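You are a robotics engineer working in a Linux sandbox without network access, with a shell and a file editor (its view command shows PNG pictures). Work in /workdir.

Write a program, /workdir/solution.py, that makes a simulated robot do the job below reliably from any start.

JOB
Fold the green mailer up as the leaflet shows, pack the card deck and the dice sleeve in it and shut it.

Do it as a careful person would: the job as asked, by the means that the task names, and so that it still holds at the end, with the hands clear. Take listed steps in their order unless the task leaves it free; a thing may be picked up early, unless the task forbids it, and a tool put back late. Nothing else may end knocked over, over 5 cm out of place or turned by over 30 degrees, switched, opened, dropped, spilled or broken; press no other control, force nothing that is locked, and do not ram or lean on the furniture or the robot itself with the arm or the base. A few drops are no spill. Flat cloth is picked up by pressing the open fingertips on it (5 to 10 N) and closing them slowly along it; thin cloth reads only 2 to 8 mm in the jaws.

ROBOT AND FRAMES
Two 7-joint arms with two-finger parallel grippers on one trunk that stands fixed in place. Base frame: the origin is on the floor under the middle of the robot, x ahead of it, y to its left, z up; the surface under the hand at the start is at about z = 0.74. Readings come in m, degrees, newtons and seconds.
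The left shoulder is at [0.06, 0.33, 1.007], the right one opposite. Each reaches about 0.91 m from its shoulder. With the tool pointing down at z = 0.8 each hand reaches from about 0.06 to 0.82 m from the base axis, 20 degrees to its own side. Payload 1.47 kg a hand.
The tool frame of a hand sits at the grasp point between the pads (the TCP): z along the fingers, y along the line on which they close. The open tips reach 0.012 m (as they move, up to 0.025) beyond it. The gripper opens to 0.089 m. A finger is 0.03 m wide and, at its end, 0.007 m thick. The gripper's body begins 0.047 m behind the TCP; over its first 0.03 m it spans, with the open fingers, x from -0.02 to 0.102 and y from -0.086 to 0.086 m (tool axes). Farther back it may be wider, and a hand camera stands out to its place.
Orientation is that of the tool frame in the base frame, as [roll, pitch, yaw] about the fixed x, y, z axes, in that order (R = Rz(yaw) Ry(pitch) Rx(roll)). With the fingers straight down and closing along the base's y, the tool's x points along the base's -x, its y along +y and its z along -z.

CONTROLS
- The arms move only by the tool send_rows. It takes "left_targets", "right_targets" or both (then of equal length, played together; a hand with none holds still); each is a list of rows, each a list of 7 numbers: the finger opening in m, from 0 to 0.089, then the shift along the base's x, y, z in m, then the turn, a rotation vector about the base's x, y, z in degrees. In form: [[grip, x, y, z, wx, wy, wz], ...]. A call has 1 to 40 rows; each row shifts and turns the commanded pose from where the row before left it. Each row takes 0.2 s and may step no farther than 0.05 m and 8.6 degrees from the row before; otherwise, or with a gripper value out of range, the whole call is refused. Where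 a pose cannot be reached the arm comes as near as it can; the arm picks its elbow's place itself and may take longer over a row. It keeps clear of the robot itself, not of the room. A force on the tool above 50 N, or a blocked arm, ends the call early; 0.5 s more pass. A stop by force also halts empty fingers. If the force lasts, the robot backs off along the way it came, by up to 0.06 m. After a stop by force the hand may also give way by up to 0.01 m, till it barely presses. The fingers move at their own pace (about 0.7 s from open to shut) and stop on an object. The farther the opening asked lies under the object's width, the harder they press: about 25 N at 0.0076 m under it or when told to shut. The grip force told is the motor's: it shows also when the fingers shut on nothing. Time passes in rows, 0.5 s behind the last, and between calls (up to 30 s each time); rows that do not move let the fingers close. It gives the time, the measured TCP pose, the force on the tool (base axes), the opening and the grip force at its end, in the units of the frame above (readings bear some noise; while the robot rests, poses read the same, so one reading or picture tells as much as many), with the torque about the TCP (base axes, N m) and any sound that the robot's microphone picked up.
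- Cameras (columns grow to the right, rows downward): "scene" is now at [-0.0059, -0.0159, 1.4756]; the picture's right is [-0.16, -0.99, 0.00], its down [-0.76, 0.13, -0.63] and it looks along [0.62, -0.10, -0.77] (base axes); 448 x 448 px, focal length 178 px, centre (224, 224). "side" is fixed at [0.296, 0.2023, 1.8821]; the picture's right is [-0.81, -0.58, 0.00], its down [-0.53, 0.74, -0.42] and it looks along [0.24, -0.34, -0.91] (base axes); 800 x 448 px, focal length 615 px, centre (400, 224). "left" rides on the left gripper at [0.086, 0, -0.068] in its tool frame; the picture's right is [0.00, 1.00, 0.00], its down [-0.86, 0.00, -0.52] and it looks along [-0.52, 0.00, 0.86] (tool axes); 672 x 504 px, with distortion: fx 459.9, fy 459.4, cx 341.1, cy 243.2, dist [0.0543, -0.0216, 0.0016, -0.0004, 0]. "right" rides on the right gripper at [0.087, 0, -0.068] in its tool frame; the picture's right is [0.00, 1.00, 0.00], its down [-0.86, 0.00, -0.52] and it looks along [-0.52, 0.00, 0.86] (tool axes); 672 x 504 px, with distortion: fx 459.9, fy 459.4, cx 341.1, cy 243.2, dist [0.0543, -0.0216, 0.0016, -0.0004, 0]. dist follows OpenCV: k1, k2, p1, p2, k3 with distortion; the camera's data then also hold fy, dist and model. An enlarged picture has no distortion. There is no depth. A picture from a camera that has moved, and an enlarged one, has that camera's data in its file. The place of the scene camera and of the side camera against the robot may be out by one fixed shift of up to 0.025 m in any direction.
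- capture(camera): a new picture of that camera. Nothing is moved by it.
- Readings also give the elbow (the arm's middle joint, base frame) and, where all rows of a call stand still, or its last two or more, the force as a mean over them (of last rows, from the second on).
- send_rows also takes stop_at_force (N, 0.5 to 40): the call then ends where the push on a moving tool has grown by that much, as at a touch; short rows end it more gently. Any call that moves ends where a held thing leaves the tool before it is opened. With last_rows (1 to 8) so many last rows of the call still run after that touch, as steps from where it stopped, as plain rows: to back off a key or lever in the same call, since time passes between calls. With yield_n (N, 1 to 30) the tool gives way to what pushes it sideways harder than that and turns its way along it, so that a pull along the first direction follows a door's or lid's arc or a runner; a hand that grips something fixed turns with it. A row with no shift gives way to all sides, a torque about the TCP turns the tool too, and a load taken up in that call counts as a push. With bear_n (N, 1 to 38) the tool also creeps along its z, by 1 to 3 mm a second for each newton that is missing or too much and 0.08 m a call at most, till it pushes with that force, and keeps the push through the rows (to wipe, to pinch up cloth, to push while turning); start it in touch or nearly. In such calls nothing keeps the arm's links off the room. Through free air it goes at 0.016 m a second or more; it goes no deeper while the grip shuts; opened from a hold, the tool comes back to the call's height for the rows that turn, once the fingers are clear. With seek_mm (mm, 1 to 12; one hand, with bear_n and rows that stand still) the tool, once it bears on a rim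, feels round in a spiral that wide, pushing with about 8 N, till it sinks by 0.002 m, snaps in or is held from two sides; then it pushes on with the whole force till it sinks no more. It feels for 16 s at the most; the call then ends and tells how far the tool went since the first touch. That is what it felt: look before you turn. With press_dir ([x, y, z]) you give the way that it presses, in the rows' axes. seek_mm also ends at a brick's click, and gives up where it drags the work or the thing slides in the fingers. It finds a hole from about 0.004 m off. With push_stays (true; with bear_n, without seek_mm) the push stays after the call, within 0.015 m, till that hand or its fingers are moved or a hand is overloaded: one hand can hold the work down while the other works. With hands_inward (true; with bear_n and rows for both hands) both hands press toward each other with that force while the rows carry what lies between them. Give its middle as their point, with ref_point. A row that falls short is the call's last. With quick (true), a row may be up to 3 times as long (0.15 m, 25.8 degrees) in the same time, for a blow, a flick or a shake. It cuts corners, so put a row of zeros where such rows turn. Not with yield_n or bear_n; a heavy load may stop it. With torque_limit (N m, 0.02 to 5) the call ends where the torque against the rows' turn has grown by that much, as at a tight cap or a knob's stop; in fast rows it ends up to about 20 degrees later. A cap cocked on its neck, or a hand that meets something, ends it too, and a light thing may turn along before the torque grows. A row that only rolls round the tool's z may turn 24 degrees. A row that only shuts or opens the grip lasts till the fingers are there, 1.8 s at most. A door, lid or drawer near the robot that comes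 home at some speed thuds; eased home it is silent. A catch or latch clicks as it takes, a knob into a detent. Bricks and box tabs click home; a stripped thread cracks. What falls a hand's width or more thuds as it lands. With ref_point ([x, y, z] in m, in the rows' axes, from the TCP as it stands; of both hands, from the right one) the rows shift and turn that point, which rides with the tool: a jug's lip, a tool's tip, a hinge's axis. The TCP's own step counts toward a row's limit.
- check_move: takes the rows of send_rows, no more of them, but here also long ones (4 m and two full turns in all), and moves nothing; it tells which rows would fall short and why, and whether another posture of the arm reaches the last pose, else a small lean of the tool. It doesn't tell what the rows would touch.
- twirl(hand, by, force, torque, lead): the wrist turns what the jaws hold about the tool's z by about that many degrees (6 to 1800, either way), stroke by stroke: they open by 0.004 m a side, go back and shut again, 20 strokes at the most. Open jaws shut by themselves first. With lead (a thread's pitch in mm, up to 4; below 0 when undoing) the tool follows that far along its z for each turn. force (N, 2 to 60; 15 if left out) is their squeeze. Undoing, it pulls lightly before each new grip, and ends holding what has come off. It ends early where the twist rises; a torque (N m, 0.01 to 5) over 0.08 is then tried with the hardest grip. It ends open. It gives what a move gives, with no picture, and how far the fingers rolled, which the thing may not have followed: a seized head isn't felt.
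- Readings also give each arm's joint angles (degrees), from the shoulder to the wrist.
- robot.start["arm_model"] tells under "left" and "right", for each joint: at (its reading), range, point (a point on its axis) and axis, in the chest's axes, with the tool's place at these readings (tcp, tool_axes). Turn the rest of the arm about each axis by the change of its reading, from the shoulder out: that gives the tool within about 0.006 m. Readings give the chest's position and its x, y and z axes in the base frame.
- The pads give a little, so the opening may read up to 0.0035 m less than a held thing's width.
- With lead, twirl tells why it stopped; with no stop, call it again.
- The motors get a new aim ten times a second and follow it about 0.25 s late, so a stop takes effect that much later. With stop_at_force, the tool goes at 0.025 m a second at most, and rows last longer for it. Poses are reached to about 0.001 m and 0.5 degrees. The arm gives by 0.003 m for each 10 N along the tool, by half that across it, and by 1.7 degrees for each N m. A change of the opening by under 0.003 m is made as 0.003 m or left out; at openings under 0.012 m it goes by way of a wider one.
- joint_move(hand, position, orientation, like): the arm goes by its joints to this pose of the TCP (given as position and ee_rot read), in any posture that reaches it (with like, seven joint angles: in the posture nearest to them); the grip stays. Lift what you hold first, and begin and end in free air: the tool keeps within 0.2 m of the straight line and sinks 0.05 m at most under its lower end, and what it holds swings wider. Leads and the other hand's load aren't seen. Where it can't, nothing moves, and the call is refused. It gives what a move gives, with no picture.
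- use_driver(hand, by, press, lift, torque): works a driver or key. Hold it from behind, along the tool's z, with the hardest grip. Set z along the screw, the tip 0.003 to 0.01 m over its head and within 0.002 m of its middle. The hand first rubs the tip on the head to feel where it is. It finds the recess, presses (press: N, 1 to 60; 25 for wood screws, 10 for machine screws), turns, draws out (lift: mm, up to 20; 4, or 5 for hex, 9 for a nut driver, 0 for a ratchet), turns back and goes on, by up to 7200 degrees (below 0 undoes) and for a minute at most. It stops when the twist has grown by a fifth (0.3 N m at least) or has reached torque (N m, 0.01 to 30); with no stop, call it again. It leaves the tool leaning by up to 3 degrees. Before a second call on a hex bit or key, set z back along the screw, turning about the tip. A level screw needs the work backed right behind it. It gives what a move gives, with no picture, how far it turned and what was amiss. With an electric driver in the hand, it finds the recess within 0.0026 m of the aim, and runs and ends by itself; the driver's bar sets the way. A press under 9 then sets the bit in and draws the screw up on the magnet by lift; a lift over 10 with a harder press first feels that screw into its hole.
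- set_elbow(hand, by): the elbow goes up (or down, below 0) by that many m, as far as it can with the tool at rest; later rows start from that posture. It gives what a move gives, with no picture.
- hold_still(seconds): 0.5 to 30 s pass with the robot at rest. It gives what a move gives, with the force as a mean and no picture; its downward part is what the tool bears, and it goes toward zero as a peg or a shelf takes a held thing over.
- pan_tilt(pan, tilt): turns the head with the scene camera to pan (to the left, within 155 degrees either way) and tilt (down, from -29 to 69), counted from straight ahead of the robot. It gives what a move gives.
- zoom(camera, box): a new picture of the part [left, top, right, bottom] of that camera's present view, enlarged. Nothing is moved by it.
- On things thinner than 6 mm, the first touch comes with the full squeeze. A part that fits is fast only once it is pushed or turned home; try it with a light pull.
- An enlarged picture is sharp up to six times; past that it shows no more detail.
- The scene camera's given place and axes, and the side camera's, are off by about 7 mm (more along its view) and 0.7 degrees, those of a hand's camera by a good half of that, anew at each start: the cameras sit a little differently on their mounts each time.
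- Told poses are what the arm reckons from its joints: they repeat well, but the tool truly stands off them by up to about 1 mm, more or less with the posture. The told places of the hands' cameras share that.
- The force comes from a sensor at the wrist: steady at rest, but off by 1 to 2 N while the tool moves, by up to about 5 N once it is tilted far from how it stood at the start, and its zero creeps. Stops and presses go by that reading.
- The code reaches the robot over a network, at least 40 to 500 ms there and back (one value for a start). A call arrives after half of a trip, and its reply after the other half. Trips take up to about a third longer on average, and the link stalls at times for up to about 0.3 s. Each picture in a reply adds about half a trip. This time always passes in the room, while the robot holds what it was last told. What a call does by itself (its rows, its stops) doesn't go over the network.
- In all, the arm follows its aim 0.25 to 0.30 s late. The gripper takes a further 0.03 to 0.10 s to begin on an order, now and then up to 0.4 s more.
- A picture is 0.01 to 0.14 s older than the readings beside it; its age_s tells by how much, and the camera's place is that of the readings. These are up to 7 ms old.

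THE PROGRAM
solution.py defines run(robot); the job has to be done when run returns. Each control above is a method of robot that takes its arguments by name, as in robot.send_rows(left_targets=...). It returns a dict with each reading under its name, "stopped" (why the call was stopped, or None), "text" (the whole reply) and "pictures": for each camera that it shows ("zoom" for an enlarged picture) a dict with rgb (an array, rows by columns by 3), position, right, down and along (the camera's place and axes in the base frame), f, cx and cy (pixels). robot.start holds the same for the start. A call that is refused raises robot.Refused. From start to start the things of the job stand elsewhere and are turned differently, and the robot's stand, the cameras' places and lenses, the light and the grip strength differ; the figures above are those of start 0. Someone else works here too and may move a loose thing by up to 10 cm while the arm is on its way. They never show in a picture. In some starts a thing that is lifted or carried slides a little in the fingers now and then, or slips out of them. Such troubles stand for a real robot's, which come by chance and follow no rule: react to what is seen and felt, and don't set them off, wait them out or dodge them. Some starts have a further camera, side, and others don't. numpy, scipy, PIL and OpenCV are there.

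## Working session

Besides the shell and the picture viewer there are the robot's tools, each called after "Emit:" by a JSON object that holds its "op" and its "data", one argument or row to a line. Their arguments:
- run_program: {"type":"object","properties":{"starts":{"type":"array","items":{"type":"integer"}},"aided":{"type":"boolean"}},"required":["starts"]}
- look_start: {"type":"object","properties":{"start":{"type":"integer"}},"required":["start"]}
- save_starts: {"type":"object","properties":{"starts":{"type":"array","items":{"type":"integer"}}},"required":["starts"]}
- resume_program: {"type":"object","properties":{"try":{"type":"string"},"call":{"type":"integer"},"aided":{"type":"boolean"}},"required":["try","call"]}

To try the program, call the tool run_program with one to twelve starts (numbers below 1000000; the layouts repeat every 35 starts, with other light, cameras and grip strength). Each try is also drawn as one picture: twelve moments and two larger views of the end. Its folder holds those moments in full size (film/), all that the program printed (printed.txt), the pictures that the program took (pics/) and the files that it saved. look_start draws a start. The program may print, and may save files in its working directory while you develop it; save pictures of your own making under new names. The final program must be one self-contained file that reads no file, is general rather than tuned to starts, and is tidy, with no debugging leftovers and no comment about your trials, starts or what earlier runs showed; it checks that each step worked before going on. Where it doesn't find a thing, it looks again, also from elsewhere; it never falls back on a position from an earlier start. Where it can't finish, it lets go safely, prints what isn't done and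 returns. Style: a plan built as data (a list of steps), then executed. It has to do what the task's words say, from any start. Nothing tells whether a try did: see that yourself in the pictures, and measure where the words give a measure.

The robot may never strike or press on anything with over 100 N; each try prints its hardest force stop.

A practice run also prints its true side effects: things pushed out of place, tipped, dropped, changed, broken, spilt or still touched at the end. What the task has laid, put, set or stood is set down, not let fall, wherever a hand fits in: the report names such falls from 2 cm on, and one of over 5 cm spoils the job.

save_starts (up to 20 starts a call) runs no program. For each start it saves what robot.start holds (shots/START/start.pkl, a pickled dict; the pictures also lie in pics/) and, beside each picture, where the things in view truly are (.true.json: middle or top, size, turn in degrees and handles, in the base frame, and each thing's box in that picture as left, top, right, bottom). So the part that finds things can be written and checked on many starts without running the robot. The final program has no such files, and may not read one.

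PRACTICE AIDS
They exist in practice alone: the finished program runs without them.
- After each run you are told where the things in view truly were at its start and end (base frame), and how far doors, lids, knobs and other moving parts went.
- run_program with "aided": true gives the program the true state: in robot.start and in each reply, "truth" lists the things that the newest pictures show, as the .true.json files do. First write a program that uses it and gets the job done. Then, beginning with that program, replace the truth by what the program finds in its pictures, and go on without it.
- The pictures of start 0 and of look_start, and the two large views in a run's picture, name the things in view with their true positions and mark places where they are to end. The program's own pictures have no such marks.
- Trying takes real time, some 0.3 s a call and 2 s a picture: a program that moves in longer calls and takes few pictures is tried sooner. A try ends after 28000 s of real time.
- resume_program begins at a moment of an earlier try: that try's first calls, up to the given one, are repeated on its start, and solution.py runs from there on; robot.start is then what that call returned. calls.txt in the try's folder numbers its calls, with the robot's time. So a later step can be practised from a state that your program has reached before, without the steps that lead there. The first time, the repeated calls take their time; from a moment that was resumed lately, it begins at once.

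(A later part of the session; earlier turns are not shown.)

```bash
cd /workdir; cat /tmp/wb.py; cat /tmp/c30.py; cat /tmp/c34.py; cat dev/dry.py; cat dev/mk.sh; cat dev/replay.py
```

```text
# white balance against the colour at known table points, with extra casts laid on
from pic import *
import solution as S
rng=np.random.default_rng(0); seen=set(); E={}; worst=[]
grid=np.array([[(x,y,TABLE) for x in range(430,680,10)] for y in range(-420,421,10)])
for d in sorted(glob.glob('runs/*')):
    s=d.split('start')[-1]
    for cam in('left','right','scene'):
        P=sorted(glob.glob(d+f'/pics/*_{cam}.png'))
        if len(P)<3 or (s,cam) in seen: continue
        seen.add((s,cam))
        for p in rng.choice(P[1:],2):
            v=load(p,{}); px=v.project(grid)
            k=v.sample('wood',px)>.9
            rgb=cv2.GaussianBlur(v.img.astype(np.float32),(0,0),.7)
            for name,gain in(('none',(0,0,0)),('cold',(-.15,0,.12)),('hot',(.12,0,-.12)),('dark',(-.5,-.5,-.5))):
                r,g,b=np.log(np.clip(rgb*np.exp(np.float32(gain)),0,255)+4).transpose(2,0,1); w,y=balanced(r-g,g-b,g>3.5)
                e=(np.median(v.sample(w.astype(np.float32).copy(),px)[k])-.26,np.median(v.sample(y.astype(np.float32).copy(),px)[k])-.42) if k.sum()>30 else (9,9)
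                E.setdefault((cam=='scene',name),[]).append(e); worst.append((max(map(abs,e)),p[5:],name))
for k,e in E.items(): e=np.abs(e); print(k,len(e),np.percentile(e,[50,95,100],0).round(3).tolist())
print([(round(float(a),2),b,c) for a,b,c in sorted(worst)[::-1][:10]])
from pic import *
from tv import draw
np.set_printoptions(precision=2,suppress=True,linewidth=200)
for ns in ((92,94,97,100,103,105),(116,118,121,124,126,129)):
    M={}; V=pics('064_start30',ns,M); m=Mailer(on_table(354,12,-93))
    q=fit(m,V,learn=True); print(q,m.pose[:2,3],yaw_of(m.pose),[round(agreement(m,v),2) for v in V],[(int(match_outline(m,v,4)[0].sum()),int(match_outline(m,v,4)[3])) for v in V],table_edge(V))
    print({k:(v[:3,3],Rotation.from_matrix(v[:3,:3]).as_rotvec(degrees=True)) for k,v in M.items()})
ims=[cv2.resize(draw(m,v,1,True),(448,336)) for v in V]
cv2.imwrite('/tmp/s.png',np.vstack([np.hstack(ims[:3]),np.hstack(ims[3:])])[...,::-1])
from pic import *
import pickle,glob,time
np.set_printoptions(precision=1,suppress=True,linewidth=200)
st=pickle.load(open('/workdir/shots/17/start.pkl','rb')); K={s:Kinematics(st,s) for s in SIDES}
class R: start=st
arms=Arms(R); M={}; m=Mailer(on_table(464,-162,-106))
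for ns in ((71,74),(89,94),(97,99),(105,107),(113,115),(121,123)):
    V=pics('064_start34',ns,M); ok=locate_mailer(m,V,around(m.pose,130,10)); e=table_edge(V)
    print(ns,ok,m.pose[:3,3],round(yaw_of(m.pose),2),e,[round(agreement(m,v),2) for v in V])
    start,goal=m.pose,on_table((e or 329)+76,0,-90); print('   ',apply(np.linalg.inv(goal),start[:3,3]),apart(start,goal))
    def tips(pose,height): return {s:(tool(apply(pose,(s*120,10,height)),(0,s*0.12,-1),facing(s,35)),0) for s in SIDES}
    for s in SIDES:
        above=arms.aloft(s,tips(start,140)[s][0]); print('  ',above[:3,3],*K[s].posture([above,tips(start,140)[s][0],tips(start,-6)[s][0],tips(between(start,goal,1.1),-6)[s][0]]))
"dry run of solution.py (debug build): kinematics + clearance. usage: dry.py edge bx,by,yaw deckx,y,yaw dicex,y,yaw"
import sys,pickle,numpy as np,os,cv2,re
os.chdir('/tmp'); sys.path[:0]=['/workdir','/workdir/dev']
import solution as S, geo
from scipy.spatial import cKDTree
S.print=lambda *a: print(*a) if '!!' in str(a) or 'not ' in str(a).lower() else None
st=pickle.load(open('/workdir/shots/17/start.pkl','rb')); a=sys.argv[1:]+['330','474,-71,-90','562,214,132','578,-350,0'][len(sys.argv)-1:]
EDGE=float(a[0]); PAN=os.environ.get('PAN')
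class Fake:
    Refused=ZeroDivisionError; edge=EDGE; box=eval(a[1]); items=[eval(a[2]),eval(a[3])]
    def __init__(s):
        s.start=st; s.r=dict(st); s.k={h:S.Kinematics(st,h) for h in S.SIDES}; s.q={h:np.radians(st[S.NAME[h]+'_joint angles']) for h in s.k}; s.bad={}; s.g={h:89 for h in s.k}
        s.T={h:s.k[h].forward(s.q[h][None])[0][0] for h in s.k}; s.W={}; s.r['text']='click click'; s.r['pictures']={c:dict(rgb=np.zeros((2,2,3),np.uint8)) for c in('left','right','scene')}; s.drags=0
    def fake(s,job):
        if sys._getframe(2).f_code.co_name=='drag_to_edge':
            s.drags+=1
            if s.drags==2: job.mailer.pose=S.on_table(EDGE+76,0,-90)
    def set(s,h,T,it):
        q,_=s.k[h].solve(T,s.q[h][None],it); F,P,_=s.k[h].forward(q); q=q[0]; e=np.linalg.norm((F[0]-T)[:3,3]); s.q[h]=q; n=S.NAME[h]; c=n[0]
        s.r[n+'_position']=list(T[:3,3]/1000); s.r[n+'_ee_rot']=list(S.Rotation.from_matrix(T[:3,:3]).as_euler('xyz',degrees=True)); s.T[h]=T; s.r[n+'_force']=[0,0,12]
        Q=np.degrees(q); m=np.minimum(Q-np.degrees(s.k[h].limits[:,0]),np.degrees(s.k[h].limits[:,1])-Q)
        if e>2: s.note(c+':IKERR',-e)
        if m.min()<5: s.note(f'{c}:J{m.argmin()+1}lim',m.min())
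        if Q[3]<32: s.note(c+':J4straight',Q[3])
        p,lab=geo.samples(s.g[h]); w=S.apply(T,p); P=P[0]; arm=np.vstack([np.linspace(P[3],P[4],8),np.linspace(P[4],P[6],3)]); s.W[h]=(w,lab,arm)
        t=np.hypot(np.maximum(EDGE-w[:,0],0),np.maximum(w[:,2]-740,0)); t=np.where(t==0,-np.minimum(w[:,0]-EDGE,740-w[:,2]),t); t[np.char.startswith(lab,'pad')]+=12; t[np.char.startswith(lab,'bak')]+=8
        if t.min()<4: s.note(f'{c}:{lab[t.argmin()]}/table',t.min())
        t=np.where((w[:,2]<970)&(abs(w[:,1])<330),EDGE+455+(w[:,2]-740)*.3-w[:,0],1e3)
        if t.min()<10: s.note(f'{c}:{lab[t.argmin()]}/leaflet',t.min())
        d=np.hypot(arm[:,0],arm[:,1]).min()-95
        if d<10: s.note(c+':arm/trunk',d)
        m=S._J[0].mailer
        if PAN and m.pose is not None and w[:,2].min()<1000 and 'glide' not in s.at:
            for pn,V in m.faces.items():
                poly=V[:,:2]; q=S.apply(np.linalg.inv(m.frame(pn)),w); lo=poly.min(0)-6; hi=poly.max(0)+6; k=(abs(q[:,2])<6)&(q[:,0]>lo[0])&(q[:,0]<hi[0])&(q[:,1]>lo[1])&(q[:,1]<hi[1])
                if not k.any(): continue
                d=geo.polydist(q[k],poly)
                for part in set(lab[k][d<2.4]):
                    if part[:3] not in('pad','bak'): s.note(f'{c}:{part[:3]}/{S._k(pn)}',d[lab[k]==part].min())
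        if len(s.W)==2:
            A,B=s.W[-1],s.W[1]
            if np.linalg.norm((s.T[-1]-s.T[1])[:3,3])<450:
                d,i=cKDTree(A[0][::3]).query(B[0][::3],distance_upper_bound=30)
                if d.min()<20: s.note(f"hands:{A[1][::3][i[d.argmin()]]}/{B[1][::3][d.argmin()]}",d.min())
            d=np.linalg.norm(A[2][:,None]-B[2],axis=-1).min()-110
            if d<15: s.note('arms',d)
    def note(s,k,v): s.bad[k]=min(v,s.bad.get(k,1e9))
    def flush(s):
        if s.bad: print(s.at,' '.join(f'{k}={v:.0f}' for k,v in s.bad.items()))
        s.bad={}; return dict(s.r)
    def joint_move(s,hand,position,orientation,like=None):
        h=-1 if hand=='left' else 1; s.q[h]=np.radians(like); s.at=S._where()
        s.set(h,S.pose_of(S.Rotation.from_euler('xyz',orientation,degrees=True).as_matrix(),np.array(position)*1000),10); return s.flush()
    def send_rows(s,**k):
        s.at=S._where(); R={h:k[S.NAME[h]+'_targets'] for h in s.k if S.NAME[h]+'_targets' in k}
        for i in range(len(next(iter(R.values())))):
            for h in R:
                r=R[h][i]; T=s.T[h]; s.g[h]=r[0]*1000; assert 0<=r[0]<=.089 and np.linalg.norm(r[1:4])<=.05 and np.linalg.norm(r[4:])<=8.6
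                if any(r[1:]): s.set(h,S.pose_of(S.Rotation.from_rotvec(r[4:],degrees=True).as_matrix()@T[:3,:3],T[:3,3]+np.array(r[1:4])*1000),5)
                g=s.g[h]; s.r[S.NAME[h]+'_opening']=(g+10 if g in(49,16) else g if g>5 else 6.5 if re.search('squeeze_wing|pinch.*<seat_tabs',s.at) or 'hold_side' in s.at and S._J[0].mailer.locked else 2)/1000
        return s.flush()
    def __getattr__(s,n): return lambda **k: dict(s.r)
S.run(Fake())
#!/bin/bash
# mk.sh = clean program; mk.sh d [extra files] = with the debug shim
cd /workdir; cat src/?_*.py > solution.py
if [ "$1" = d ]; then shift; cat dev/s17.py dev/dbg.py "$@" >> solution.py; fi
"smoke test of the vision on recorded views"
from tv import *
E_=lambda s:[("front ear",s),("back ear",s)]
for ns,cr in (([2,3],[]),([33],['front']),([34,35],['back']),([37,38],E_(1)),([40],E_(-1)),([45,46],[('outer',1)]),([60,61],['tuck',('wing',1),('wing',-1)]),([63,64],['lid']),([65,66],['lid'])):
    D,V=get('042_start3',ns,{}); V[0].mounts.update(D[0]['mounts']); m=Mailer(D[0]['pose'],D[0]['angle']); m.locked={s for s in SIDES if m.angle['ridge',s]}; t0=time.time()
    for k in range(2): r=locate_mailer(m,V,around(m.pose,130,10),cr)
    m.pose=shift(60,-70,0)@m.pose@turn((0,0,1),20); r2=locate_mailer(m,V,around(m.pose,130,10),cr)
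    print(ns,r,r2,err(m,true(D[0])),[(round(m.angle[c]),D[-1]['known'][c]) for c in cr],round(time.time()-t0))
```

```bash
cd /workdir; cat src/d_job.py src/f_run.py
```

```text
# ---------------------------------------------------------------- the job

HOME = on_table(510, 0, -90)   # where both hands reach the mailer well for packing and shutting


class Job:
    """The robot, what it knows of the things, and what its hands hold."""

    def __init__(self, robot):
        self.arms, self.eyes = Arms(robot), Eyes(robot)
        self.mailer = Mailer(HOME)
        self.deck = Item("card deck", "purple", "purple", 91, 59, 19)
        self.dice = Item("dice sleeve", "red", "pale", 104, 26, 22)
        self.edge = None                      # x of the table's front edge
        self.holds = {}                       # side -> the panel or the item in that hand
        self.sight, self.sighted = [], None   # the latest views, and the last move before them

    def pinch(self, side, what, least=1.0, most=4.0, opening=0):
        """Shuts the jaws gently and tells by their width whether they hold what they should."""
        for stage in (most + 12, most + 4):
            if stage < self.arms.grip[side] - 3:
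                self.arms.jaws(side, stage)
        width = self.arms.jaws(side, opening)
        require(least < width < most, f"the {NAME[side]} hand shut to {width:.1f} mm and missed its hold")
        self.holds[side] = what

    def let_go(self, *sides):
        """Opens and withdraws the given hands, or all that hold the card."""
        for side in sides or list(self.holds):
            self.arms.jaws(side, 28)
            del self.holds[side]
            self.arms.back_off(side, 70)

    def glide(self, angles=None, pose=None, **how):
        """Folds and moves the mailer by the hands that hold it, each riding on its panel."""
        mailer, arms, angles = self.mailer, self.arms, angles or {}
        seats = {s: np.linalg.inv(mailer.frame(panel)) @ arms.aim[s] for s, panel in self.holds.items()}
        start, before = mailer.pose, dict(mailer.angle)
        distance, twist = apart(start, start if pose is None else pose)
        count = math.ceil(max(1, distance / 12, twist / 3, *(abs(a - before[p]) / 6 for p, a in angles.items())))
        frames = []
        for t in np.arange(1, count + 1) / count:
            mailer.pose = start if pose is None else between(start, pose, t)
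            mailer.angle.update({panel: lerp(before[panel], angle, t) for panel, angle in angles.items()})
            frames.append({s: (mailer.frame(panel) @ seats[s], None) for s, panel in self.holds.items()})
        arms.play(frames, **how)
        require(all(arms.opening(s) > 1 for s in self.holds), "the card slipped out of the fingers")

    def lookout(self, side, away=160):
        """The pose from which a hand's camera sees the whole mailer from its side."""
        x, y = self.mailer.pose[:2, 3]
        return self.arms.aloft(side, tool((x, y - side * away, TABLE), DOWN, (0, -side, 0)))

    def stand_by(self, side):
        """Parks a hand high up on its own side."""
        goal = self.lookout(side, 330)
        if apart(self.arms.aim[side], goal)[1] < 1:
            self.arms.go(side, goal, step=45)
        else:
            self.arms.swing(side, goal)

    def free_hands(self):
        """The hands that hold nothing, the lower one first."""
        return sorted((s for s in SIDES if s not in self.holds), key=lambda s: self.arms.aim[s][2, 3])

    def view_from(self, side, pose):
        """A view from about that pose, with the fingers opened out of the picture."""
        if max(apart(self.arms.aim[side], pose)) > 25:
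            self.arms.swing(side, pose)
        if self.arms.grip[side] < 80:
            self.arms.jaws(side, 89)
        return self.eyes.view(NAME[side])

    def vantages(self):
        """Views of the table from one place after another, each with the area that it is searched in."""
        table = (self.edge + np.arange(0, 420, 8), np.arange(-600, 601, 7))
        for side in self.free_hands():
            self.stand_by(side)
        yield [self.eyes.view("scene")], table
        for side in self.free_hands():
            for y, outward in ((330, 1), (200, -1)):
                pose = tool((self.edge + 200, -side * y, TABLE), DOWN, (0, -side * outward, 0))
                yield [self.view_from(side, self.arms.aloft(side, pose))], table
            self.stand_by(side)

    def look(self, *creases):
        """Finds the mailer with the cameras of the free hands, and gauges the given creases."""
        mailer, vantages = self.mailer, self.vantages()
        if self.sighted is self.arms.reply and not creases:
            return self.sight
        for _ in range(4):
            expected = mailer.pose
            self.sight = [self.view_from(side, self.lookout(side)) for side in self.free_hands()]
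            if locate_mailer(mailer, self.sight, around(expected, 130, 10), creases):
                if apart(expected, mailer.pose)[0] < 50:
                    self.sighted = self.arms.reply
                    return self.sight
            elif not any(locate_mailer(mailer, views, area, creases) for views, area in vantages):
                break
        raise Trouble("the mailer is not to be found")

    def confirm(self, side):
        """Makes sure with a hand's camera that the mailer is still where it was seen."""
        require(agreement(self.mailer, self.eyes.view(NAME[side])) > 0.6, "the mailer has moved")

    def stand_clear(self):
        """Puts down or lets go what the hands hold, and takes them up and away."""
        arms = self.arms
        for side in sorted(SIDES, key=lambda s: (s in self.holds, -arms.aim[s][2, 3])):
            held = self.holds.pop(side, None)
            if isinstance(held, Item) and arms.opening(side) > held.width - 8:
                arms.go(side, shift(0, 0, 20) @ arms.aim[side], *held.way_back)
                arms.go(side, shift(0, 0, -42) @ arms.aim[side], step=5, touch=7)
            if arms.aim[side][2, 3] < arms.HIGH - 20:
                arms.relieve(side)
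                if held or arms.opening(side) > arms.grip[side] + 1:
                    arms.jaws(side, min(89, arms.opening(side) + 20))
                arms.back_off(side, 70)
            else:
                self.stand_by(side)
        for side in self.free_hands():
            self.stand_by(side)
        self.sighted = None


def survey(job):
    """Finds the table's edge and the blank: roughly with the head's camera, then with the hands'."""
    job.eyes.robot.pan_tilt(pan=0, tilt=55)
    for side in sorted(SIDES, key=lambda s: -s * job.arms.aim[s][1, 3]):
        job.stand_by(side)
    scene = [job.eyes.view("scene")]
    job.edge = table_edge(scene) or table_edge([job.eyes.view(NAME[side]) for side in SIDES])
    require(job.edge, "the table's edge is not to be found")
    locate_mailer(job.mailer, scene, (job.edge + np.arange(50, 400, 15), np.arange(-400, 401, 15)))
    job.edge = table_edge(job.look()) or job.edge


def calibrate(job):
    """Learns how the hand cameras sit on their mounts, from views all round the flat blank."""
    job.look()
    views, (x, y) = [], job.mailer.pose[:2, 3]
    for side in SIDES:
        job.stand_by(-side)
        for ahead, aside, azimuth in ((150, 60, 25), (20, 170, 90), (-60, 40, -140)):
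            pose = tool((x + ahead, y - side * aside, TABLE), DOWN, facing(side, azimuth))
            views.append(job.view_from(side, job.arms.aloft(side, pose)))
    fit(job.mailer, views, learn=True)
    if min(agreement(job.mailer, view) for view in views) < 0.6:
        job.eyes.mounts.clear()
        raise Trouble("the views of the blank do not agree")
    job.edge = table_edge(views) or job.edge


# ---------------------------------------------------------------- the plan

def plan(job):
    """The steps in their order: (what it does, action, its arguments, the angles that creases must then have)."""
    def ears(side):
        return {("front ear", side): (70, 112), ("back ear", side): (70, 112)}

    return [
        ("find the blank", survey, (), {}),
        ("put the card deck aside", clear_away, (job.deck,), {}),
        ("put the dice sleeve aside", clear_away, (job.dice,), {}),
        ("slide the blank to the table's edge", drag_to_edge, (), {}),
        ("calibrate the hand cameras", calibrate, (), {}),
        ("fold up the front wall", fold_front, (), {"front": (82, 100)}),
        ("fold up the back wall", fold_back, (), {"back": (60, 105)}),
        ("fold in the right ears", fold_ears, (RIGHT,), ears(RIGHT)),
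        ("fold in the left ears", fold_ears, (LEFT,), ears(LEFT)),
        ("roll in the right side wall", roll_side, (RIGHT,), {("outer", RIGHT): (84, 96)}),
        ("roll in the left side wall", roll_side, (LEFT,), {("outer", LEFT): (84, 96)}),
        ("pack the card deck", pack, (job.deck,), {}),
        ("pack the dice sleeve", pack, (job.dice,), {}),
        ("fold the wings and the tuck", fold_flaps, (), FLAPS),
        ("keep the dice sleeve clear of the wings", settle, (job.dice, reach_under_tuck), {}),
        ("shut the lid", shut_lid, (), {"lid": (66, 96)}),
        ("press the lid home", press_lid, (), {"lid": (88, 96)}),
    ]


def carry_out(job, action, arguments, angles, again):
    """Does one step and checks it; a step that is done again starts from a new look."""
    if again:
        job.stand_clear()
        if action is not survey:
            job.look(*angles)
    action(job, *arguments)
    job.let_go()
    if angles:
        job.look(*angles)
    for crease, (least, most) in angles.items():
        require(least <= job.mailer.angle[crease] <= most, f"a crease stands at {job.mailer.angle[crease]:.0f} degrees")


def run(robot):
    job = Job(robot)
    steps, failures = plan(job), 0
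    mishaps = (Trouble, robot.Refused, ValueError, cv2.error)
    while steps and failures < 4:
        name, *step = steps[0]
        try:
            carry_out(job, *step, again=failures > 0)
            steps, failures = steps[1:], 0
        except mishaps as trouble:
            print(f"Could not {name}: {trouble}")
            failures += 1
    try:
        job.stand_clear()
    except mishaps as trouble:
        print(f"Could not take the hands clear: {trouble}")
    print("Not done: " + "; ".join(step[0] for step in steps) if steps else "The mailer is folded, packed and shut.")
```

```bash
cd /workdir; sed -n 1,330p src/e_steps.py
```

```text
# ---------------------------------------------------------------- holds on the mailer

def front_grip(mailer, side, height=34, opening=0, inside=0, camera=OUTWARD):
    """The jaws across the front wall, from over its free edge."""
    return mailer.frame("front") @ tool((48, -53.5 - height, inside), (-0.25, 1, 0), camera, opening, side=side)


def side_grip(pose, side, height):
    """The jaws across a side wall, leaning away from the lid."""
    return pose @ tool((88.3, 2, height), (0, 0.14, -1), (0, -1, 0), side=side)


def hold_front(job, side, height=34, then=()):
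    """Pinches the standing front wall and sets it upright; `then` are the states to which it is to go."""
    arms, mailer = job.arms, job.mailer
    job.look()
    grips = [front_grip(state, side, height) for state in (mailer, *then)]
    arms.swing(side, front_grip(mailer, side, 120), *grips, opening=32)
    job.confirm(-side)
    arms.go(side, grips[0], step=15, hold=1)
    job.pinch(side, "front")
    job.glide({"front": max(88, mailer.angle["front"])})


def hold_side(job, side):
    """Pinches a side wall that is locked, or else both its ears, which then keep the other walls square."""
    arms, mailer, pose = job.arms, job.mailer, job.mailer.pose
    arms.swing(side, side_grip(pose, side, 130), side_grip(pose, side, 12), opening=32)
    job.confirm(-side)
    assisted = not mailer.locked
    if assisted:
        raise_back(job, -side)
    arms.go(side, side_grip(pose, side, 90))
    arms.go(side, side_grip(pose, side, 35 if side in mailer.locked else 22), step=15, hold=1)
    job.pinch(side, "floor", *((4.5, 9.5) if side in mailer.locked else (1, 4)))
    mailer.angle.update({("front ear", side): 90, ("back ear", side): 90})
    if assisted:
        job.let_go(-side)
    if assisted and mailer.angle["front"] < 84:
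        arms.go(side, side_grip(pose, side, 2), step=2, hold=2)
        arms.relieve(side, 4)
    mailer.angle["front"] = 90


def raise_back(job, side):
    """Holds the back wall upright by an ear, or by a wing where a curled side flap covers the ear."""
    if job.mailer.curled(side):
        panel, (u, v), along, camera = ("wing", side), (105, 175), (-1, -0.5, 0), (0, 1, 0)
    else:
        panel, (u, v), along, camera = ("back ear", side), (117.3, 86.5), (-0.45, -1, 0), OUTWARD

    def grip(above):
        return job.mailer.frame(panel) @ tool((u, v + above, 0), along, camera, side=side)

    job.arms.swing(side, grip(70), grip(0), opening=24)
    job.arms.go(side, grip(0), step=15, hold=2)
    job.pinch(side, panel)
    job.glide({"back": 91, "lid": 0}, hold=3)


def carry(job, side, goal):
    """Carries the held mailer just clear of the table, sets it down by feel and lets go."""
    arms, lifted = job.arms, shift(0, 0, 6)
    job.glide(pose=lifted @ job.mailer.pose)
    job.glide(pose=lifted @ goal)
    arms.go(side, shift(0, 0, -24) @ arms.aim[side], step=2, touch=4)
    arms.relieve(side)
    job.mailer.pose = goal
    job.let_go()


def put_at(job, goal, side=LEFT):
    """Brings the mailer to a place by its front wall, unless it stands there."""
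    for _ in range(4):
        job.look()
        distance, angle = apart(job.mailer.pose, goal)
        if distance < 25 and angle < 8:
            return
        hold_front(job, side, 40, [Mailer(goal, job.mailer.angle)])
        carry(job, side, goal)
    raise Trouble("the mailer does not stay where it is put")


def bench(job):
    """Where the blank lies clear of the table's edge and of the leaflet."""
    return on_table(np.clip(480, job.edge + 100, job.edge + 160), 0, -90)


# ---------------------------------------------------------------- front wall, back wall and ears

def slide(job, goal, abreast):
    """Slides the blank with two finger tips, which stand side by side at the share `abreast` of the way."""
    arms, start = job.arms, job.mailer.pose
    seat = shift(0, 20, 0) @ turn((0, 0, 1), -90 - yaw_of(between(start, goal, abreast)))

    def tips(share, height):
        pose = between(start, goal, share) @ seat
        return {s: (tool(apply(pose, (s * 120, 0, height)), (0, s * 0.12, -1), facing(s, 35)), 0) for s in SIDES}

    distance, angle = apart(start, goal)
    shares = np.linspace(0, 1.1, int(max(distance / 10, angle / 4)) + 3)   # the card lags behind the tips
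    way = [tips(share, -6) for share in shares]
    for s in SIDES:
        arms.swing(s, tips(0, 140)[s][0], way[0][s][0], way[-1][s][0])
    arms.play([tips(0, 10)], hold=2)
    arms.play(way[:1], step=4)
    arms.play(way[1:] + [tips(shares[-1], 30)])
    job.mailer.pose = goal


def drag_to_edge(job):
    """Turns the blank in strokes until its front wall faces the robot, and slides that over the table's edge."""
    for _ in range(8):
        job.edge = table_edge(job.look()) or job.edge
        start, goal = job.mailer.pose, on_table(job.edge + 76, 0, -90)
        u, v, _ = apply(np.linalg.inv(goal), start[:3, 3])
        twist = wrap(yaw_of(goal) - yaw_of(start))
        if abs(u) < 30 and abs(v) < 10 and abs(twist) < 4:
            return
        if abs(twist) > 35:
            slide(job, on_table(job.edge + 130, 0, yaw_of(start) + np.clip(twist, -70, 70)), abreast=0.5)
        else:
            slide(job, goal, abreast=1)
    raise Trouble("the blank does not slide to the table's edge")


def fold_front(job):
    """One hand holds the blank down; the other lifts the overhanging wall, pinches it and creases it."""
    arms, mailer = job.arms, job.mailer

    def bent():
        return [Mailer(mailer.pose, {"front": a}) for a in (90, 120, 146, 120)] + [Mailer(bench(job), {"front": 88})]

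    if mailer.angle["front"] > 45:
        hold_front(job, LEFT, then=bent())
    else:
        drag_to_edge(job)
        pose = mailer.pose

        def weight(height):
            return pose @ tool((62, 30, height), (-0.25, 0, -1), (1, 0, 0), 89)

        def lifter(v, height):
            """The pad of the front finger of the open jaws, under the wall."""
            return pose @ tool((50, v, height), (-0.25, 0.28, -1), INWARD, 80, across=-40, back=14, side=LEFT)

        arms.swing(RIGHT, weight(120), weight(0))
        job.confirm(LEFT)
        arms.go(RIGHT, weight(25), opening=89)
        arms.go(RIGHT, weight(-2), step=10)
        arms.swing(LEFT, lifter(-135, 150), lifter(-117, 0),
                   *(front_grip(state, LEFT, camera=INWARD) for state in [Mailer(pose, {"front": 72}), *bent()]))
        arms.go(LEFT, lifter(-128, 30), lifter(-128, 0), lifter(-117, 0), opening=80)
        arc = zip(np.linspace(58, 61, 12), np.linspace(6.5, 78, 12))
        arms.go(LEFT, *(lifter(-53.5 - radius * cosd(a), radius * sind(a)) for radius, a in arc), step=5)
        mailer.angle["front"] = 72
        arms.go(LEFT, front_grip(mailer, LEFT, 40, 40, 15, INWARD), opening=40)
        arms.go(LEFT, front_grip(mailer, LEFT, camera=INWARD), opening=24, step=6, hold=2)
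        job.pinch(LEFT, "front")
        arms.back_off(RIGHT, 60)
        arms.go(RIGHT, pose @ tool((260, 60, 220), (-0.4, 0, -1), (1, 0, 0), 89))
    job.glide({"front": 146})
    arms.wait(CREASING)
    job.glide({"front": 88})
    carry(job, LEFT, bench(job))


def fold_back(job):
    """Tips the blank to get a finger under the right back ear, and creases the back wall by that ear."""
    arms, mailer, ear = job.arms, job.mailer, ("back ear", RIGHT)
    put_at(job, bench(job))
    hold_front(job, LEFT)
    job.look()
    pose = mailer.pose
    tipped = pose @ turn((0, 1, 0), -10, (-136, 0, 0))
    seat = tool((102, 78, 0), (-cosd(25), -sind(25), 0), (0, 1, 0))
    grip = Mailer(tipped, {ear: 30}).frame(ear) @ seat
    stages = [{"back": 80, ear: 0}, {"back": 110, ear: -15}, {"back": 146, ear: -35}]
    lowest = apply(grip, [(x, y, finger_reach(60)) for x in (-15.5, 15.5) for y in (-36.5, 36.5)])[:, 2].min()

    def scoop(out, height):
        return shift(*pose[:3, 0] * out + (0, 0, TABLE + 2 + height - lowest)) @ grip

    arms.swing(RIGHT, scoop(60, 130), grip, *(Mailer(pose, stage).frame(ear) @ seat for stage in stages))
    job.glide(pose=tipped)
    arms.go(RIGHT, scoop(45, 0), opening=60)
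    arms.go(RIGHT, scoop(-12, 0), step=10)
    mailer.angle[ear] = 30
    arms.go(RIGHT, grip, opening=24, step=8, hold=2)
    job.pinch(RIGHT, ear)
    job.glide({"back": 20, ear: 35}, pose=pose)
    job.let_go(LEFT)
    arms.go(LEFT, shift(0, 230, 30) @ arms.aim[LEFT])
    for stage in stages:
        job.glide(stage, hold=10 if stage is stages[-1] else 0)
    job.glide({"back": 79, ear: 0})


def fold_ears(job, side):
    """A finger tip sweeps each ear of a side round until it lies almost flat on its wall."""
    arms, mailer = job.arms, job.mailer
    put_at(job, bench(job))
    hold_front(job, -side)
    pose = mailer.pose
    # Each way is a list of the finger tip's (u, distance from the middle along v, z).
    for ear, v_sign, along, camera, way in (
        ("back ear", 1, (-0.7, 0.3, -1), (1, -1.2, 0),
         [(175, 70, 90), (160, 88, 26), (126, 84, 22), (128, 53, 21), (117, 31, 21), (101, 20, 22), (82, 18, 22),
          (67, 24, 22), (57, 35, 22), (62, 14, 24), (62, 8, 100)]),
        ("front ear", -1, (-0.3, 0, -1), (1, 0, 0),
         [(126, 90, 110), (126, 85, 24), (125, 73, 24), (128, 53, 24), (122, 34, 24), (104, 20, 25), (85, 16, 25),
          (67, 23, 25), (57, 33, 25), (62, 14, 24), (62, 8, 100)]),
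    ):
        poses = [pose @ tool((u, v_sign * v, z), along, camera, side=side) for u, v, z in way]
        if v_sign > 0:
            arms.swing(side, shift(0, 0, 60) @ poses[0], *poses, opening=0)
        arms.go(side, *poses[:3])
        arms.go(side, *poses[3:9], step=8, hold=8)
        if v_sign > 0:
            arms.wait(15)   # this wall gives way, and an ear that springs back too far wedges the side flap
        arms.go(side, *poses[9:])
        mailer.angle[ear, side] = 87
    mailer.angle["back"] = min(64, mailer.angle["back"])


# ---------------------------------------------------------------- side walls

def wall_mark(pose, side, u, z, lean=0, opening=0, across=0):
    """The hand over a side of the mailer, leaning outward, the tip of its inner finger at (u, z)."""
    along = (-sind(lean), 0.14, -cosd(lean))
    return pose @ tool((u, 0, z), along, FORWARD, opening, opening / 2 + across, side=side), opening


def curl_flap(job, side, sweep):
    """Tips the mailer to get under a flat side flap, lifts it, and bends it over close to its ridge."""
    pose = job.mailer.pose
    job.glide(pose=pose @ turn((0, 1, 0), -8 * side, (-91 * side, 0, 0)))
    sweep((240, 10, 45), (205, 10, 45), step=15)
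    sweep((198, 27, 45), step=8)
    job.glide(pose=pose)
    sweep((180, 50, 45), (155, 66, 42), (125, 74, 38), (100, 73, 36), step=8)
    bends = ((20, 32), (45, 26), (65, 18), (80, 10))
    sweep(*((90.5 - 14 * sind(bend), 62.5 + 14 * cosd(bend), lean, 0, 7) for bend, lean in bends), step=3)
    sweep((78, 64, 10, 0, -7), (77, 56, 10, 0, -7), step=3, hold=2)
    sweep((73, 66, 8, 0, -7), (62, 72), step=4)
    sweep(*((62, 72, 0, opening) for opening in range(13, 64, 5)), hold=2)
    sweep((60, 65, 10, 62), (55, 62, 8, 52), step=5, hold=2)


def gather_flap(job, side, sweep):
    """Gets the jaws round a side flap, whether flat or sprung back, and closes them in on its two walls."""
    if job.mailer.curled(side):
        height = np.clip(62 * sind(job.mailer.angle["outer", side]) + 14, 42, 68)
        sweep((190, 110, 45, 44), (160, height, 45, 44), step=15)
        sweep((104, height, 45, 44), (94, 67, 45, 44), (82, 68, 36, 44), (71, 66, 26, 44), (60, 63, 15, 44), step=5)
    else:
        curl_flap(job, side, sweep)
    for point in ((51, 60, 6, 44), (50, 55, 5, 44), (52, 42, 3, 40.5), (61, 31, 1, 31), (70, 25, 0, 22)):
        sweep(point, step=5, hold=2)
        require(job.arms.push(side) < 13, "the side flap is in the fingers' way")


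def seat_tabs(job, side, sweep):
    """Squeezes a side's two walls together and pushes them down until both tabs have clicked."""
    arms, pose = job.arms, job.mailer.pose
    sweep((75, 26, 0, 17), (79, 31, 0, 13), (82, 35, 0, 8), step=2, hold=2)
    sweep((88, 37), hold=3)
    job.pinch(side, "floor", 4.5, 12)
    for height in (22, 17, 13, 9, 5):
        if arms.clicks < 2 and arms.push(side) < 36:
            sweep((88, height), step=2, hold=1)
    arms.relieve(side)
    arms.jaws(side, 20)
    del job.holds[side]
    sweep((78, 90, 0, 20))
    for v in (0, 20, -20):
        for height in (90, 68, 62, 59, 56, 53, 50, 68):
            if arms.clicks < 2:
                mark = wall_mark(pose @ shift(0, v, 0), side, 88, height)
                arms.trace(side, mark, step=15 if height > 65 else 3, hold=1)
    sweep((88, 110, 0, arms.grip[side]))
    arms.go(side, shift(0, -side * 90, 60) @ arms.aim[side])


def roll_side(job, side):
    """Rolls a side flap up and over its ears and locks it in the floor, while the other hand holds the far side."""
    arms, mailer = job.arms, job.mailer
    if side in mailer.locked:
        return
    put_at(job, on_table(510, -70 * side, -90 + 22 * side), side)
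    hold_side(job, -side)
    job.look()
    require(mailer.angle["back"] > 83, "the back wall has fallen back")
    pose, standing = mailer.pose, mailer.angle["outer", side] > 82

    def sweep(*way, **how):
        arms.trace(side, *(wall_mark(pose, side, *point) for point in way), **how)

    way = ((245, 130, 45), (240, 8, 45), (100, 73, 36), (50, 60), (88, 18))
    arms.swing(side, *(wall_mark(pose, side, *point)[0] for point in way), opening=0)
    if standing:
        sweep((72, 110, 0, 32), (72, 35, 0, 32), step=15)
    else:
        arms.clicks = 0
        gather_flap(job, side, sweep)
    seat_tabs(job, side, sweep)
    require(arms.clicks or standing, "the tabs did not click into their slots")
    mailer.locked.add(side)
    mailer.angle.update({(panel, side): 90 for panel in ("outer", "ridge", "inner", "front ear", "back ear")})


# ---------------------------------------------------------------- deck and dice

def hover(job, item):
    """Brings a hand over an item until its camera sees it there; gives the hand, its azimuth and its grip."""
    arms = job.arms
    side = LEFT if item.pose[1, 3] > 0 else RIGHT
    job.stand_by(-side)
    x, y, _ = item.pose[:3, 3] - arms.kinematics[side].points[0]
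    azimuth, item.seen = max(math.degrees(math.atan2(-side * y, x)), 10) - 60, False
    for attempt in range(5):
        azimuth = wrap(-side * yaw_of(item.pose), 180, azimuth - 90)
        grip = reachable_grip(job, side, item, azimuth)
        above = shift(0, 0, 110) @ grip
        distance, angle = apart(arms.aim[side], above)
        if attempt and distance < 8 and angle < 6:
            return side, azimuth, grip
        if attempt == 0 or angle > 30:
            arms.swing(side, above, grip)
```

```bash
cd /workdir; cat src/b_arms.py; sed -n 1,223p src/a_geo.py
```

```text
# ---------------------------------------------------------------- the arms

class Kinematics:
    """One arm's joints, to pick postures from which a motion can be followed."""

    def __init__(self, start, side):
        model = start["arm_model"][NAME[side]]
        chest = pose_of(np.array(start["chest axes"]).T, 1000 * np.array(start["chest position"]))
        self.at, self.limits = np.radians(model["at"]), np.radians(model["range"])
        self.points = apply(chest, 1000 * np.array(model["point"]))
        self.axes = unit(np.array(model["axis"]) @ chest[:3, :3].T)
        tool_axes = Rotation.from_matrix(np.array(model["tool_axes"]).T).as_matrix()
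        self.tool = chest @ pose_of(tool_axes, 1000 * np.array(model["tcp"]))
        self.twists = np.zeros((7, 4, 4))
        self.twists[:, :3, :3] = np.cross(np.eye(3), self.axes[:, None])
        self.twists[:, :3, 3] = np.cross(self.points, self.axes)

    def forward(self, q):
        """For each row of joint angles: the tool pose, the joints' points and their axes."""
        d = (q - self.at)[..., None, None]
        links = np.eye(4) + np.sin(d) * self.twists + (1 - np.cos(d)) * (self.twists @ self.twists)
        for k in range(1, 7):
            links[:, k] = links[:, k - 1] @ links[:, k]
        rotations = links[..., :3, :3]
        points = (rotations @ self.points[..., None])[..., 0] + links[..., :3, 3]
        return links[:, 6] @ self.tool, points, (rotations @ self.axes[..., None])[..., 0]

    def solve(self, goal, q, rounds, free=(1,) * 7):
        """Least-change steps towards a pose; gives the joints and the degrees they have to spare."""
        for _ in range(rounds):
            poses, points, axes = self.forward(q)
            twist = Rotation.from_matrix(goal[:3, :3] @ poses[:, :3, :3].transpose(0, 2, 1)).as_rotvec()
            miss = np.hstack([goal[:3, 3] - poses[:, :3, 3], 300 * twist])
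            jac = np.dstack([np.cross(axes, poses[:, None, :3, 3] - points), 300 * axes]) * np.array(free)[:, None]
            step = (jac @ np.linalg.solve(jac.transpose(0, 2, 1) @ jac + 100 * np.eye(6), miss[..., None]))[..., 0]
            q = q + step * np.minimum(1, 0.4 / (np.abs(step).max(1, keepdims=True) + 1e-9))
        if rounds > 10:
            q = wrap(q, 2 * np.pi)
        forearm = lerp(points[:, 3, None], points[:, 4, None], np.linspace(0, 1, 4)[:, None])
        spare = np.minimum.reduce([
            np.degrees(np.minimum(q - self.limits[:, 0], self.limits[:, 1] - q)).min(1),
            np.degrees(q[:, 3]) - 25,
            np.degrees(q[:, 5]) + 5,
            (np.hypot(forearm[..., 0], forearm[..., 1]).min(1) - 110) / 2,
            (forearm[..., 2].min(1) - TABLE - 80) / 2])
        return q, spare - 10 * np.maximum(np.linalg.norm(miss, axis=1) - 2, 0)

    def posture(self, poses):
        """The joints at the first pose from which the others follow best, and the degrees to spare."""
        wrist = apply(poses[0], (0, 0, -250)) - self.points[0]
        bearing = math.atan2(wrist[1], wrist[0]) * np.sign(self.axes[0, 2])
        q = np.array([(bearing - 0.8 * swing, pitch * (0.1 + 0.2 * abs(swing)), swing, 1.8, 0, 1.2, 0)
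                      for pitch in (1, -2) for swing in np.radians(np.arange(-75, 76, 15))])
        q, _ = self.solve(poses[0], q, 25, free=(1, 1, 0, 1, 1, 1, 1))
        first, spare = self.solve(poses[0], q, 20)
        q = first
        for a, b in zip(poses, poses[1:]):
            distance, angle = apart(a, b)
            count = 1 + int(distance / 50 + angle / 10)
            for k in range(1, count + 1):
                q, now = self.solve(between(a, b, k / count), q, 4)
                spare = np.minimum(spare, now)
        best = np.argmax(np.minimum(spare, 30) - 3 * abs(first[:, 2]))
        return np.degrees(first[best]), spare[best]


class Arms:
    """Moves the hands to absolute poses and keeps their latest readings."""
    HIGH = 1070

    def __init__(self, robot):
        self.robot, self.reply, self.clicks = robot, robot.start, 0
        self.kinematics = {s: Kinematics(robot.start, s) for s in SIDES}
        self.aim = {s: self.pose(s) for s in SIDES}
        self.grip = {s: min(89, self.opening(s)) for s in SIDES}

    def reading(self, side, name):
        return np.array(self.reply[f"{NAME[side]}_{name}"])

    def pose(self, side):
        rotation = Rotation.from_euler("xyz", self.reading(side, "ee_rot"), degrees=True)
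        return pose_of(rotation.as_matrix(), 1000 * self.reading(side, "position"))

    def opening(self, side):
        return 1000 * float(self.reading(side, "opening"))

    def push(self, side):
        """The upward force on the tool."""
        return self.reading(side, "force")[2]

    def divided(self, frames, step):
        """The frames with as many between them as keep each step short."""
        last, parts = dict(self.aim), []
        for frame in frames:
            gaps = np.array([apart(last[s], pose) for s, (pose, _) in frame.items()])
            count = max(1, math.ceil(np.max(gaps / (step, 7)) - 1e-6))
            parts += [{s: (between(last[s], pose, k / count), opening) for s, (pose, opening) in frame.items()}
                      for k in range(1, count + 1)]
            last.update({s: pose for s, (pose, _) in frame.items()})
        return parts

    def play(self, frames, step=30, hold=0, touch=None):
        """Runs through frames, each {side: (pose, opening or None)}; with touch, ends at that force."""
        frames = frames + frames[-1:] * hold
        options = {"stop_at_force": touch} if touch else {}
        while frames:
            frames = self.divided(frames, step)
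            rows, done = {s: [] for s in frames[0]}, 40
            for frame in frames[:done]:
                for s, (pose, opening) in frame.items():
                    offset, twist = difference(self.aim[s], pose)
                    self.aim[s], self.grip[s] = pose, self.grip[s] if opening is None else opening
                    rows[s].append(np.r_[self.grip[s] / 1000, offset / 1000, twist].round(7).tolist())
            self.reply = self.robot.send_rows(**{f"{NAME[s]}_targets": rows[s] for s in rows}, **options)
            self.clicks += self.reply["text"].count("click")
            stopped = self.reply["stopped"]
            if stopped or any("reach" in key for key in self.reply):
                missed = max(apart(self.aim[s], self.pose(s))[0] for s in rows)
                self.aim.update({s: self.pose(s) for s in rows})
                # Lifting off a panel also counts as losing a held thing; a true loss shows in the jaws' width.
                emptied = re.search(r"row (\d+).*left the tool", stopped or "")
                if emptied:
                    done = min(int(emptied[1]), len(frames) - 1)
                elif stopped and touch:
                    return
                else:
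                    require(not stopped and missed < 15, stopped or "a pose is out of reach")
            frames = frames[done:]

    def go(self, side, *poses, opening=None, **how):
        self.play([{side: (pose, opening)} for pose in poses], **how)

    def trace(self, side, *marks, **how):
        """Goes through marks, each a pose with its opening."""
        self.play([{side: mark} for mark in marks], **how)

    def jaws(self, side, opening):
        """Sets the jaws and tells how wide they then are."""
        self.go(side, self.aim[side], opening=opening, hold=2)
        return self.opening(side)

    def wait(self, seconds):
        for _ in range(seconds // 15):
            self.reply = self.robot.hold_still(seconds=15)

    def back_off(self, side, distance):
        self.go(side, self.aim[side] @ shift(0, 0, -distance))

    def relieve(self, side, keep=0):
        """Takes the strain off an arm that presses down, all but `keep` newtons."""
        place = self.pose(side)[:3, 3] - (0, 0, 0.6 * keep)
        self.go(side, pose_of(self.aim[side][:3, :3], place), step=3, hold=1)

    def aloft(self, side, pose):
        """The pose lifted clear of everything on the table, and drawn in if that is too far out."""
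        pose = shift(0, 0, max(0, self.HIGH - pose[2, 3])) @ pose
        out = (apply(pose, (0, 0, -200)) - self.kinematics[side].points[0]) * (1, 1, 0)
        return shift(*-unit(out) * max(0, np.linalg.norm(out) - 590)) @ pose

    def rise(self, side):
        if self.aim[side][2, 3] < self.HIGH - 20:
            self.go(side, self.aloft(side, self.aim[side]), step=45)

    def swing(self, side, goal, *then, opening=None):
        """Goes to goal by way of the free air, where it sets its jaws and takes a posture fit for the poses after."""
        self.rise(side)
        if opening is not None and opening != self.grip[side]:
            self.jaws(side, opening)
        above = self.aloft(side, goal)
        joints, _ = self.kinematics[side].posture([above, goal, *then])
        self.reply = self.robot.joint_move(
            hand=NAME[side], position=(above[:3, 3] / 1000).tolist(), like=joints.tolist(),
            orientation=Rotation.from_matrix(above[:3, :3]).as_euler("xyz", degrees=True).tolist())
        self.aim[side] = self.pose(side) if self.reply["stopped"] else above
        require(not self.reply["stopped"], self.reply["stopped"])
        if goal[2, 3] < above[2, 3]:
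            self.go(side, goal, step=45)

"""Fold the green mailer, pack the card deck and the dice sleeve in it and shut it.

The card springs back by about half, so each crease is bent well past its goal. The hand cameras
follow the work by laying a hinged model of the blank on its outline. The steps are listed in plan().

Lengths are in mm and angles in degrees; poses are 4x4 matrices in the base frame.
The mailer's own frame lies in the middle of its floor: u to the right, v towards the lid, z up.
A crease's angle is 0 when it lies flat and 90 in the finished box.
A side (LEFT or RIGHT) names a hand as well as that half of the mailer.
"""
import math
import re

import cv2
import numpy as np
from scipy.optimize import least_squares
from scipy.spatial.transform import Rotation

LEFT, RIGHT = -1, 1
SIDES = (LEFT, RIGHT)
NAME = {LEFT: "left", RIGHT: "right"}
TABLE = 740.0   # height of the table's top
CARD = 1.5      # thickness of the card
CREASING = 45   # seconds for which a wall is held bent over, so that it springs back to upright
DOWN, OUTWARD, INWARD, FORWARD = (0, 0, -1), (1, 0, 0), (-1, 0, 0), (0, -1, 0)   # for the mailer's right half


class Trouble(Exception):
    """A step did not go as planned."""


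def require(condition, otherwise):
    if not condition:
        raise Trouble(otherwise)


# ---------------------------------------------------------------- geometry

def sind(a):
    return math.sin(math.radians(a))


def cosd(a):
    return math.cos(math.radians(a))


def lerp(a, b, t):
    return a + (b - a) * t


def wrap(angle, period=360, lowest=None):
    lowest = -period / 2 if lowest is None else lowest
    return (angle - lowest) % period + lowest


def unit(v):
    v = np.asarray(v, float)
    return v / np.linalg.norm(v, axis=-1, keepdims=True)


def pose_of(rotation, place):
    pose = np.eye(4)
    pose[:3, :3], pose[:3, 3] = rotation, place
    return pose


def shift(*by):
    return pose_of(np.eye(3), by)


def turn(axis, angle, through=(0, 0, 0)):
    rotation = cv2.Rodrigues(unit(axis) * math.radians(angle))[0]
    return pose_of(rotation, through - rotation @ through)


def apply(pose, points):
    return np.asarray(points, float) @ pose[:3, :3].T + pose[:3, 3]


def difference(a, b):
    """The shift and the rotation vector that lead from pose a to pose b."""
    return b[:3, 3] - a[:3, 3], Rotation.from_matrix(b[:3, :3] @ a[:3, :3].T).as_rotvec(degrees=True)


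def apart(a, b):
    """Distance and angle between two poses."""
    return tuple(np.linalg.norm(part) for part in difference(a, b))


def between(a, b, t):
    offset, twist = difference(a, b)
    return pose_of(Rotation.from_rotvec(twist * t, degrees=True).as_matrix() @ a[:3, :3], a[:3, 3] + offset * t)


def on_table(x, y, yaw, height=CARD / 2):
    return shift(x, y, TABLE + height) @ turn((0, 0, 1), yaw)


def yaw_of(pose):
    return math.degrees(math.atan2(pose[1, 0], pose[0, 0]))


def facing(side, azimuth):
    """A level direction, given by its azimuth for the left hand."""
    return np.array([cosd(azimuth), -side * sind(azimuth), 0])


def finger_reach(opening):
    """How far the finger tips stand beyond the TCP; they swing on links."""
    return math.sqrt(55 ** 2 - (opening / 2 - 9) ** 2) - 30.6


def tool(at, along, camera, opening=0, across=0, back=0, side=RIGHT):
    """The tool pose with the finger tips at `at`, pointing `along`, the hand camera towards `camera`.

    `across` and `back` pick another point of the jaws to lie there. The arguments are meant
    for the right side; with side=LEFT the pose is mirrored in the plane of the first axis.
    """
    flip = np.array([side, 1, 1])
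    z = unit(flip * along)
    x = unit(flip * camera - z * (flip * camera @ z))
    axes = np.column_stack([x, np.cross(z, x), z])
    return pose_of(axes, flip * at - axes @ (0, side * across, finger_reach(opening) - back))


# ---------------------------------------------------------------- the things

def blank_panels():
    """name -> (parent, point on the crease, direction away from it, outline in the flat blank)."""
    def whole(half):
        return half + [(-u, v) for u, v in half[::-1]]

    panels = {
        "floor": (None, None, None, whole([(91, -53.8), (91, 53.8)])),
        "front": ("floor", (0, -53.8), (0, -1), whole([(88.7, -53.8), (88.7, -115.5), (11, -115.5), (6, -106.5)])),
        "back": ("floor", (0, 53.8), (0, 1), whole([(88.7, 53.8), (88.7, 115.6)])),
        "lid": ("back", (0, 115.6), (0, 1), whole([(82.7, 115.6), (82.7, 220.3)])),
        "tuck": ("lid", (0, 220.3), (0, 1), whole([(78.5, 220.3), (78.5, 257), (75.5, 267), (67.5, 275), (57, 278)])),
    }
    ear = [(88.7, 56), (135, 56), (138.3, 60), (138.3, 98.5), (113, 112.7), (88.7, 114.2)]
    wing = [(82.7, 118.5), (94, 120.6), (108, 128.5), (122, 142), (136.6, 163), (136.6, 197), (82.7, 216.5)]
    for s in SIDES:
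        for name, parent, outline in (
            ("front ear", "front", [(u, -v) for u, v in ear]),
            ("back ear", "back", ear),
            ("outer", "floor", [(91, -54.4), (153.6, -54.4), (153.6, 54.4), (91, 54.4)]),
            ("ridge", ("outer", s), [(153.6, -51.3), (158.1, -51.3), (158.1, 51.3), (153.6, 51.3)]),
            ("inner", ("ridge", s), [(158.1, -51.1), (218.6, -48.4), (218.6, 48.4), (158.1, 51.1)]),
            ("wing", "lid", wing),
        ):
            panels[name, s] = (parent, (s * outline[0][0], 0), (s, 0), [(s * u, v) for u, v in outline])
    return panels


PANELS = blank_panels()


def rim_points(corners, spacing):
    """Points along a flat outline, the same a step further along it, and a step outside it."""
    ends = np.roll(corners, -1, 0)
    sense = np.sign(np.cross(corners, ends)[:, 2].sum())
    points = []
    for a, b in zip(corners, ends):
        count, ahead = int(np.linalg.norm(b - a) / spacing), unit(b - a)
        for k in range(count):
            here = lerp(a, b, (k + 0.5) / count)
            points.append((here, here + ahead, here + sense * np.cross(ahead, (0, 0, 1))))
    return np.array(points).reshape(-1, 3, 3).transpose(1, 0, 2)


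class Mailer:
    """Where the mailer is and how far each of its creases is folded."""
    name, thickness = "mailer", CARD
    faces = {name: np.array([(u, v, 0.0) for u, v in panel[3]]) for name, panel in PANELS.items()}
    rims = {name: rim_points(corners, 6) for name, corners in faces.items()}
    edge = (("green",), ("wood",), ("greenness",))   # colours inside and outside the outline, and what falls across it

    def __init__(self, pose=None, angles=()):
        self.pose, self.locked = pose, set()
        self.angle = {**dict.fromkeys(PANELS, 0.0), **dict(angles)}

    def curled(self, side):
        """Whether a side flap has been rolled and has sprung back."""
        return side not in self.locked and self.angle["inner", side] > 45

    def clues(self):
        """What tells the thing from afar: points in its own frame, the colours due there, and the most they count."""
        flat = Mailer(np.eye(4), self.angle)
        inner = [apply(flat.frame(name), lerp(corners.mean(0), corners, 0.8)) for name, corners in self.faces.items()]
        return [(np.vstack(inner), {"green": 1, "wood": -1}, 1)]

    def frame(self, panel):
        """The pose that takes a panel's points from the flat blank to where they are."""
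        parent, crease, away, _ = PANELS[panel]
        if parent is None:
            return self.pose
        return self.frame(parent) @ turn((away[1], -away[0], 0), self.angle[panel], (*crease, 0))


class Item:
    """A block to be packed, seen by its top; the jaws close across its width, which lies along its own y."""
    thickness = 0

    def __init__(self, name, colour, border, length, width, height):
        self.name, self.colour, self.width, self.height = name, colour, width, height
        self.pose, self.angle, self.seen, self.way_back = on_table(0, 0, 0, 0), {}, False, []
        top = np.array([(1, 1, 1), (-1, 1, 1), (-1, -1, 1), (1, -1, 1)]) * (length / 2, width / 2, height)
        self.faces, self.rims = {"top": top}, {"top": rim_points(top, 4)}
        self.edge = ((border,), ("wood", "green", "purple", "pale"), ("blueness",))

    def clues(self):
        """As for the mailer: its colours on its top, and table or card all round it."""
        top = self.faces["top"]
        inner = np.vstack([lerp(top.mean(0), top, share) for share in (0, 0.3, 0.55, 0.75, 0.9)])
        beside = np.vstack([lerp(top, np.roll(top, -1, 0), share) + gap * unit(top - np.roll(top, 1, 0))
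                            for share in (0.2, 0.5, 0.8) for gap in (5, 12)])
        return [(inner, {"wood": -0.5, "green": -0.5, "purple": -1.5, "red": -1.5, "pale": 0.7, self.colour: 1.5}, 2),
                (inner, {self.colour: 4}, 1),
                (beside, {"wood": 1, "green": 1}, 1)]

    def frame(self, _):
        return self.pose
```

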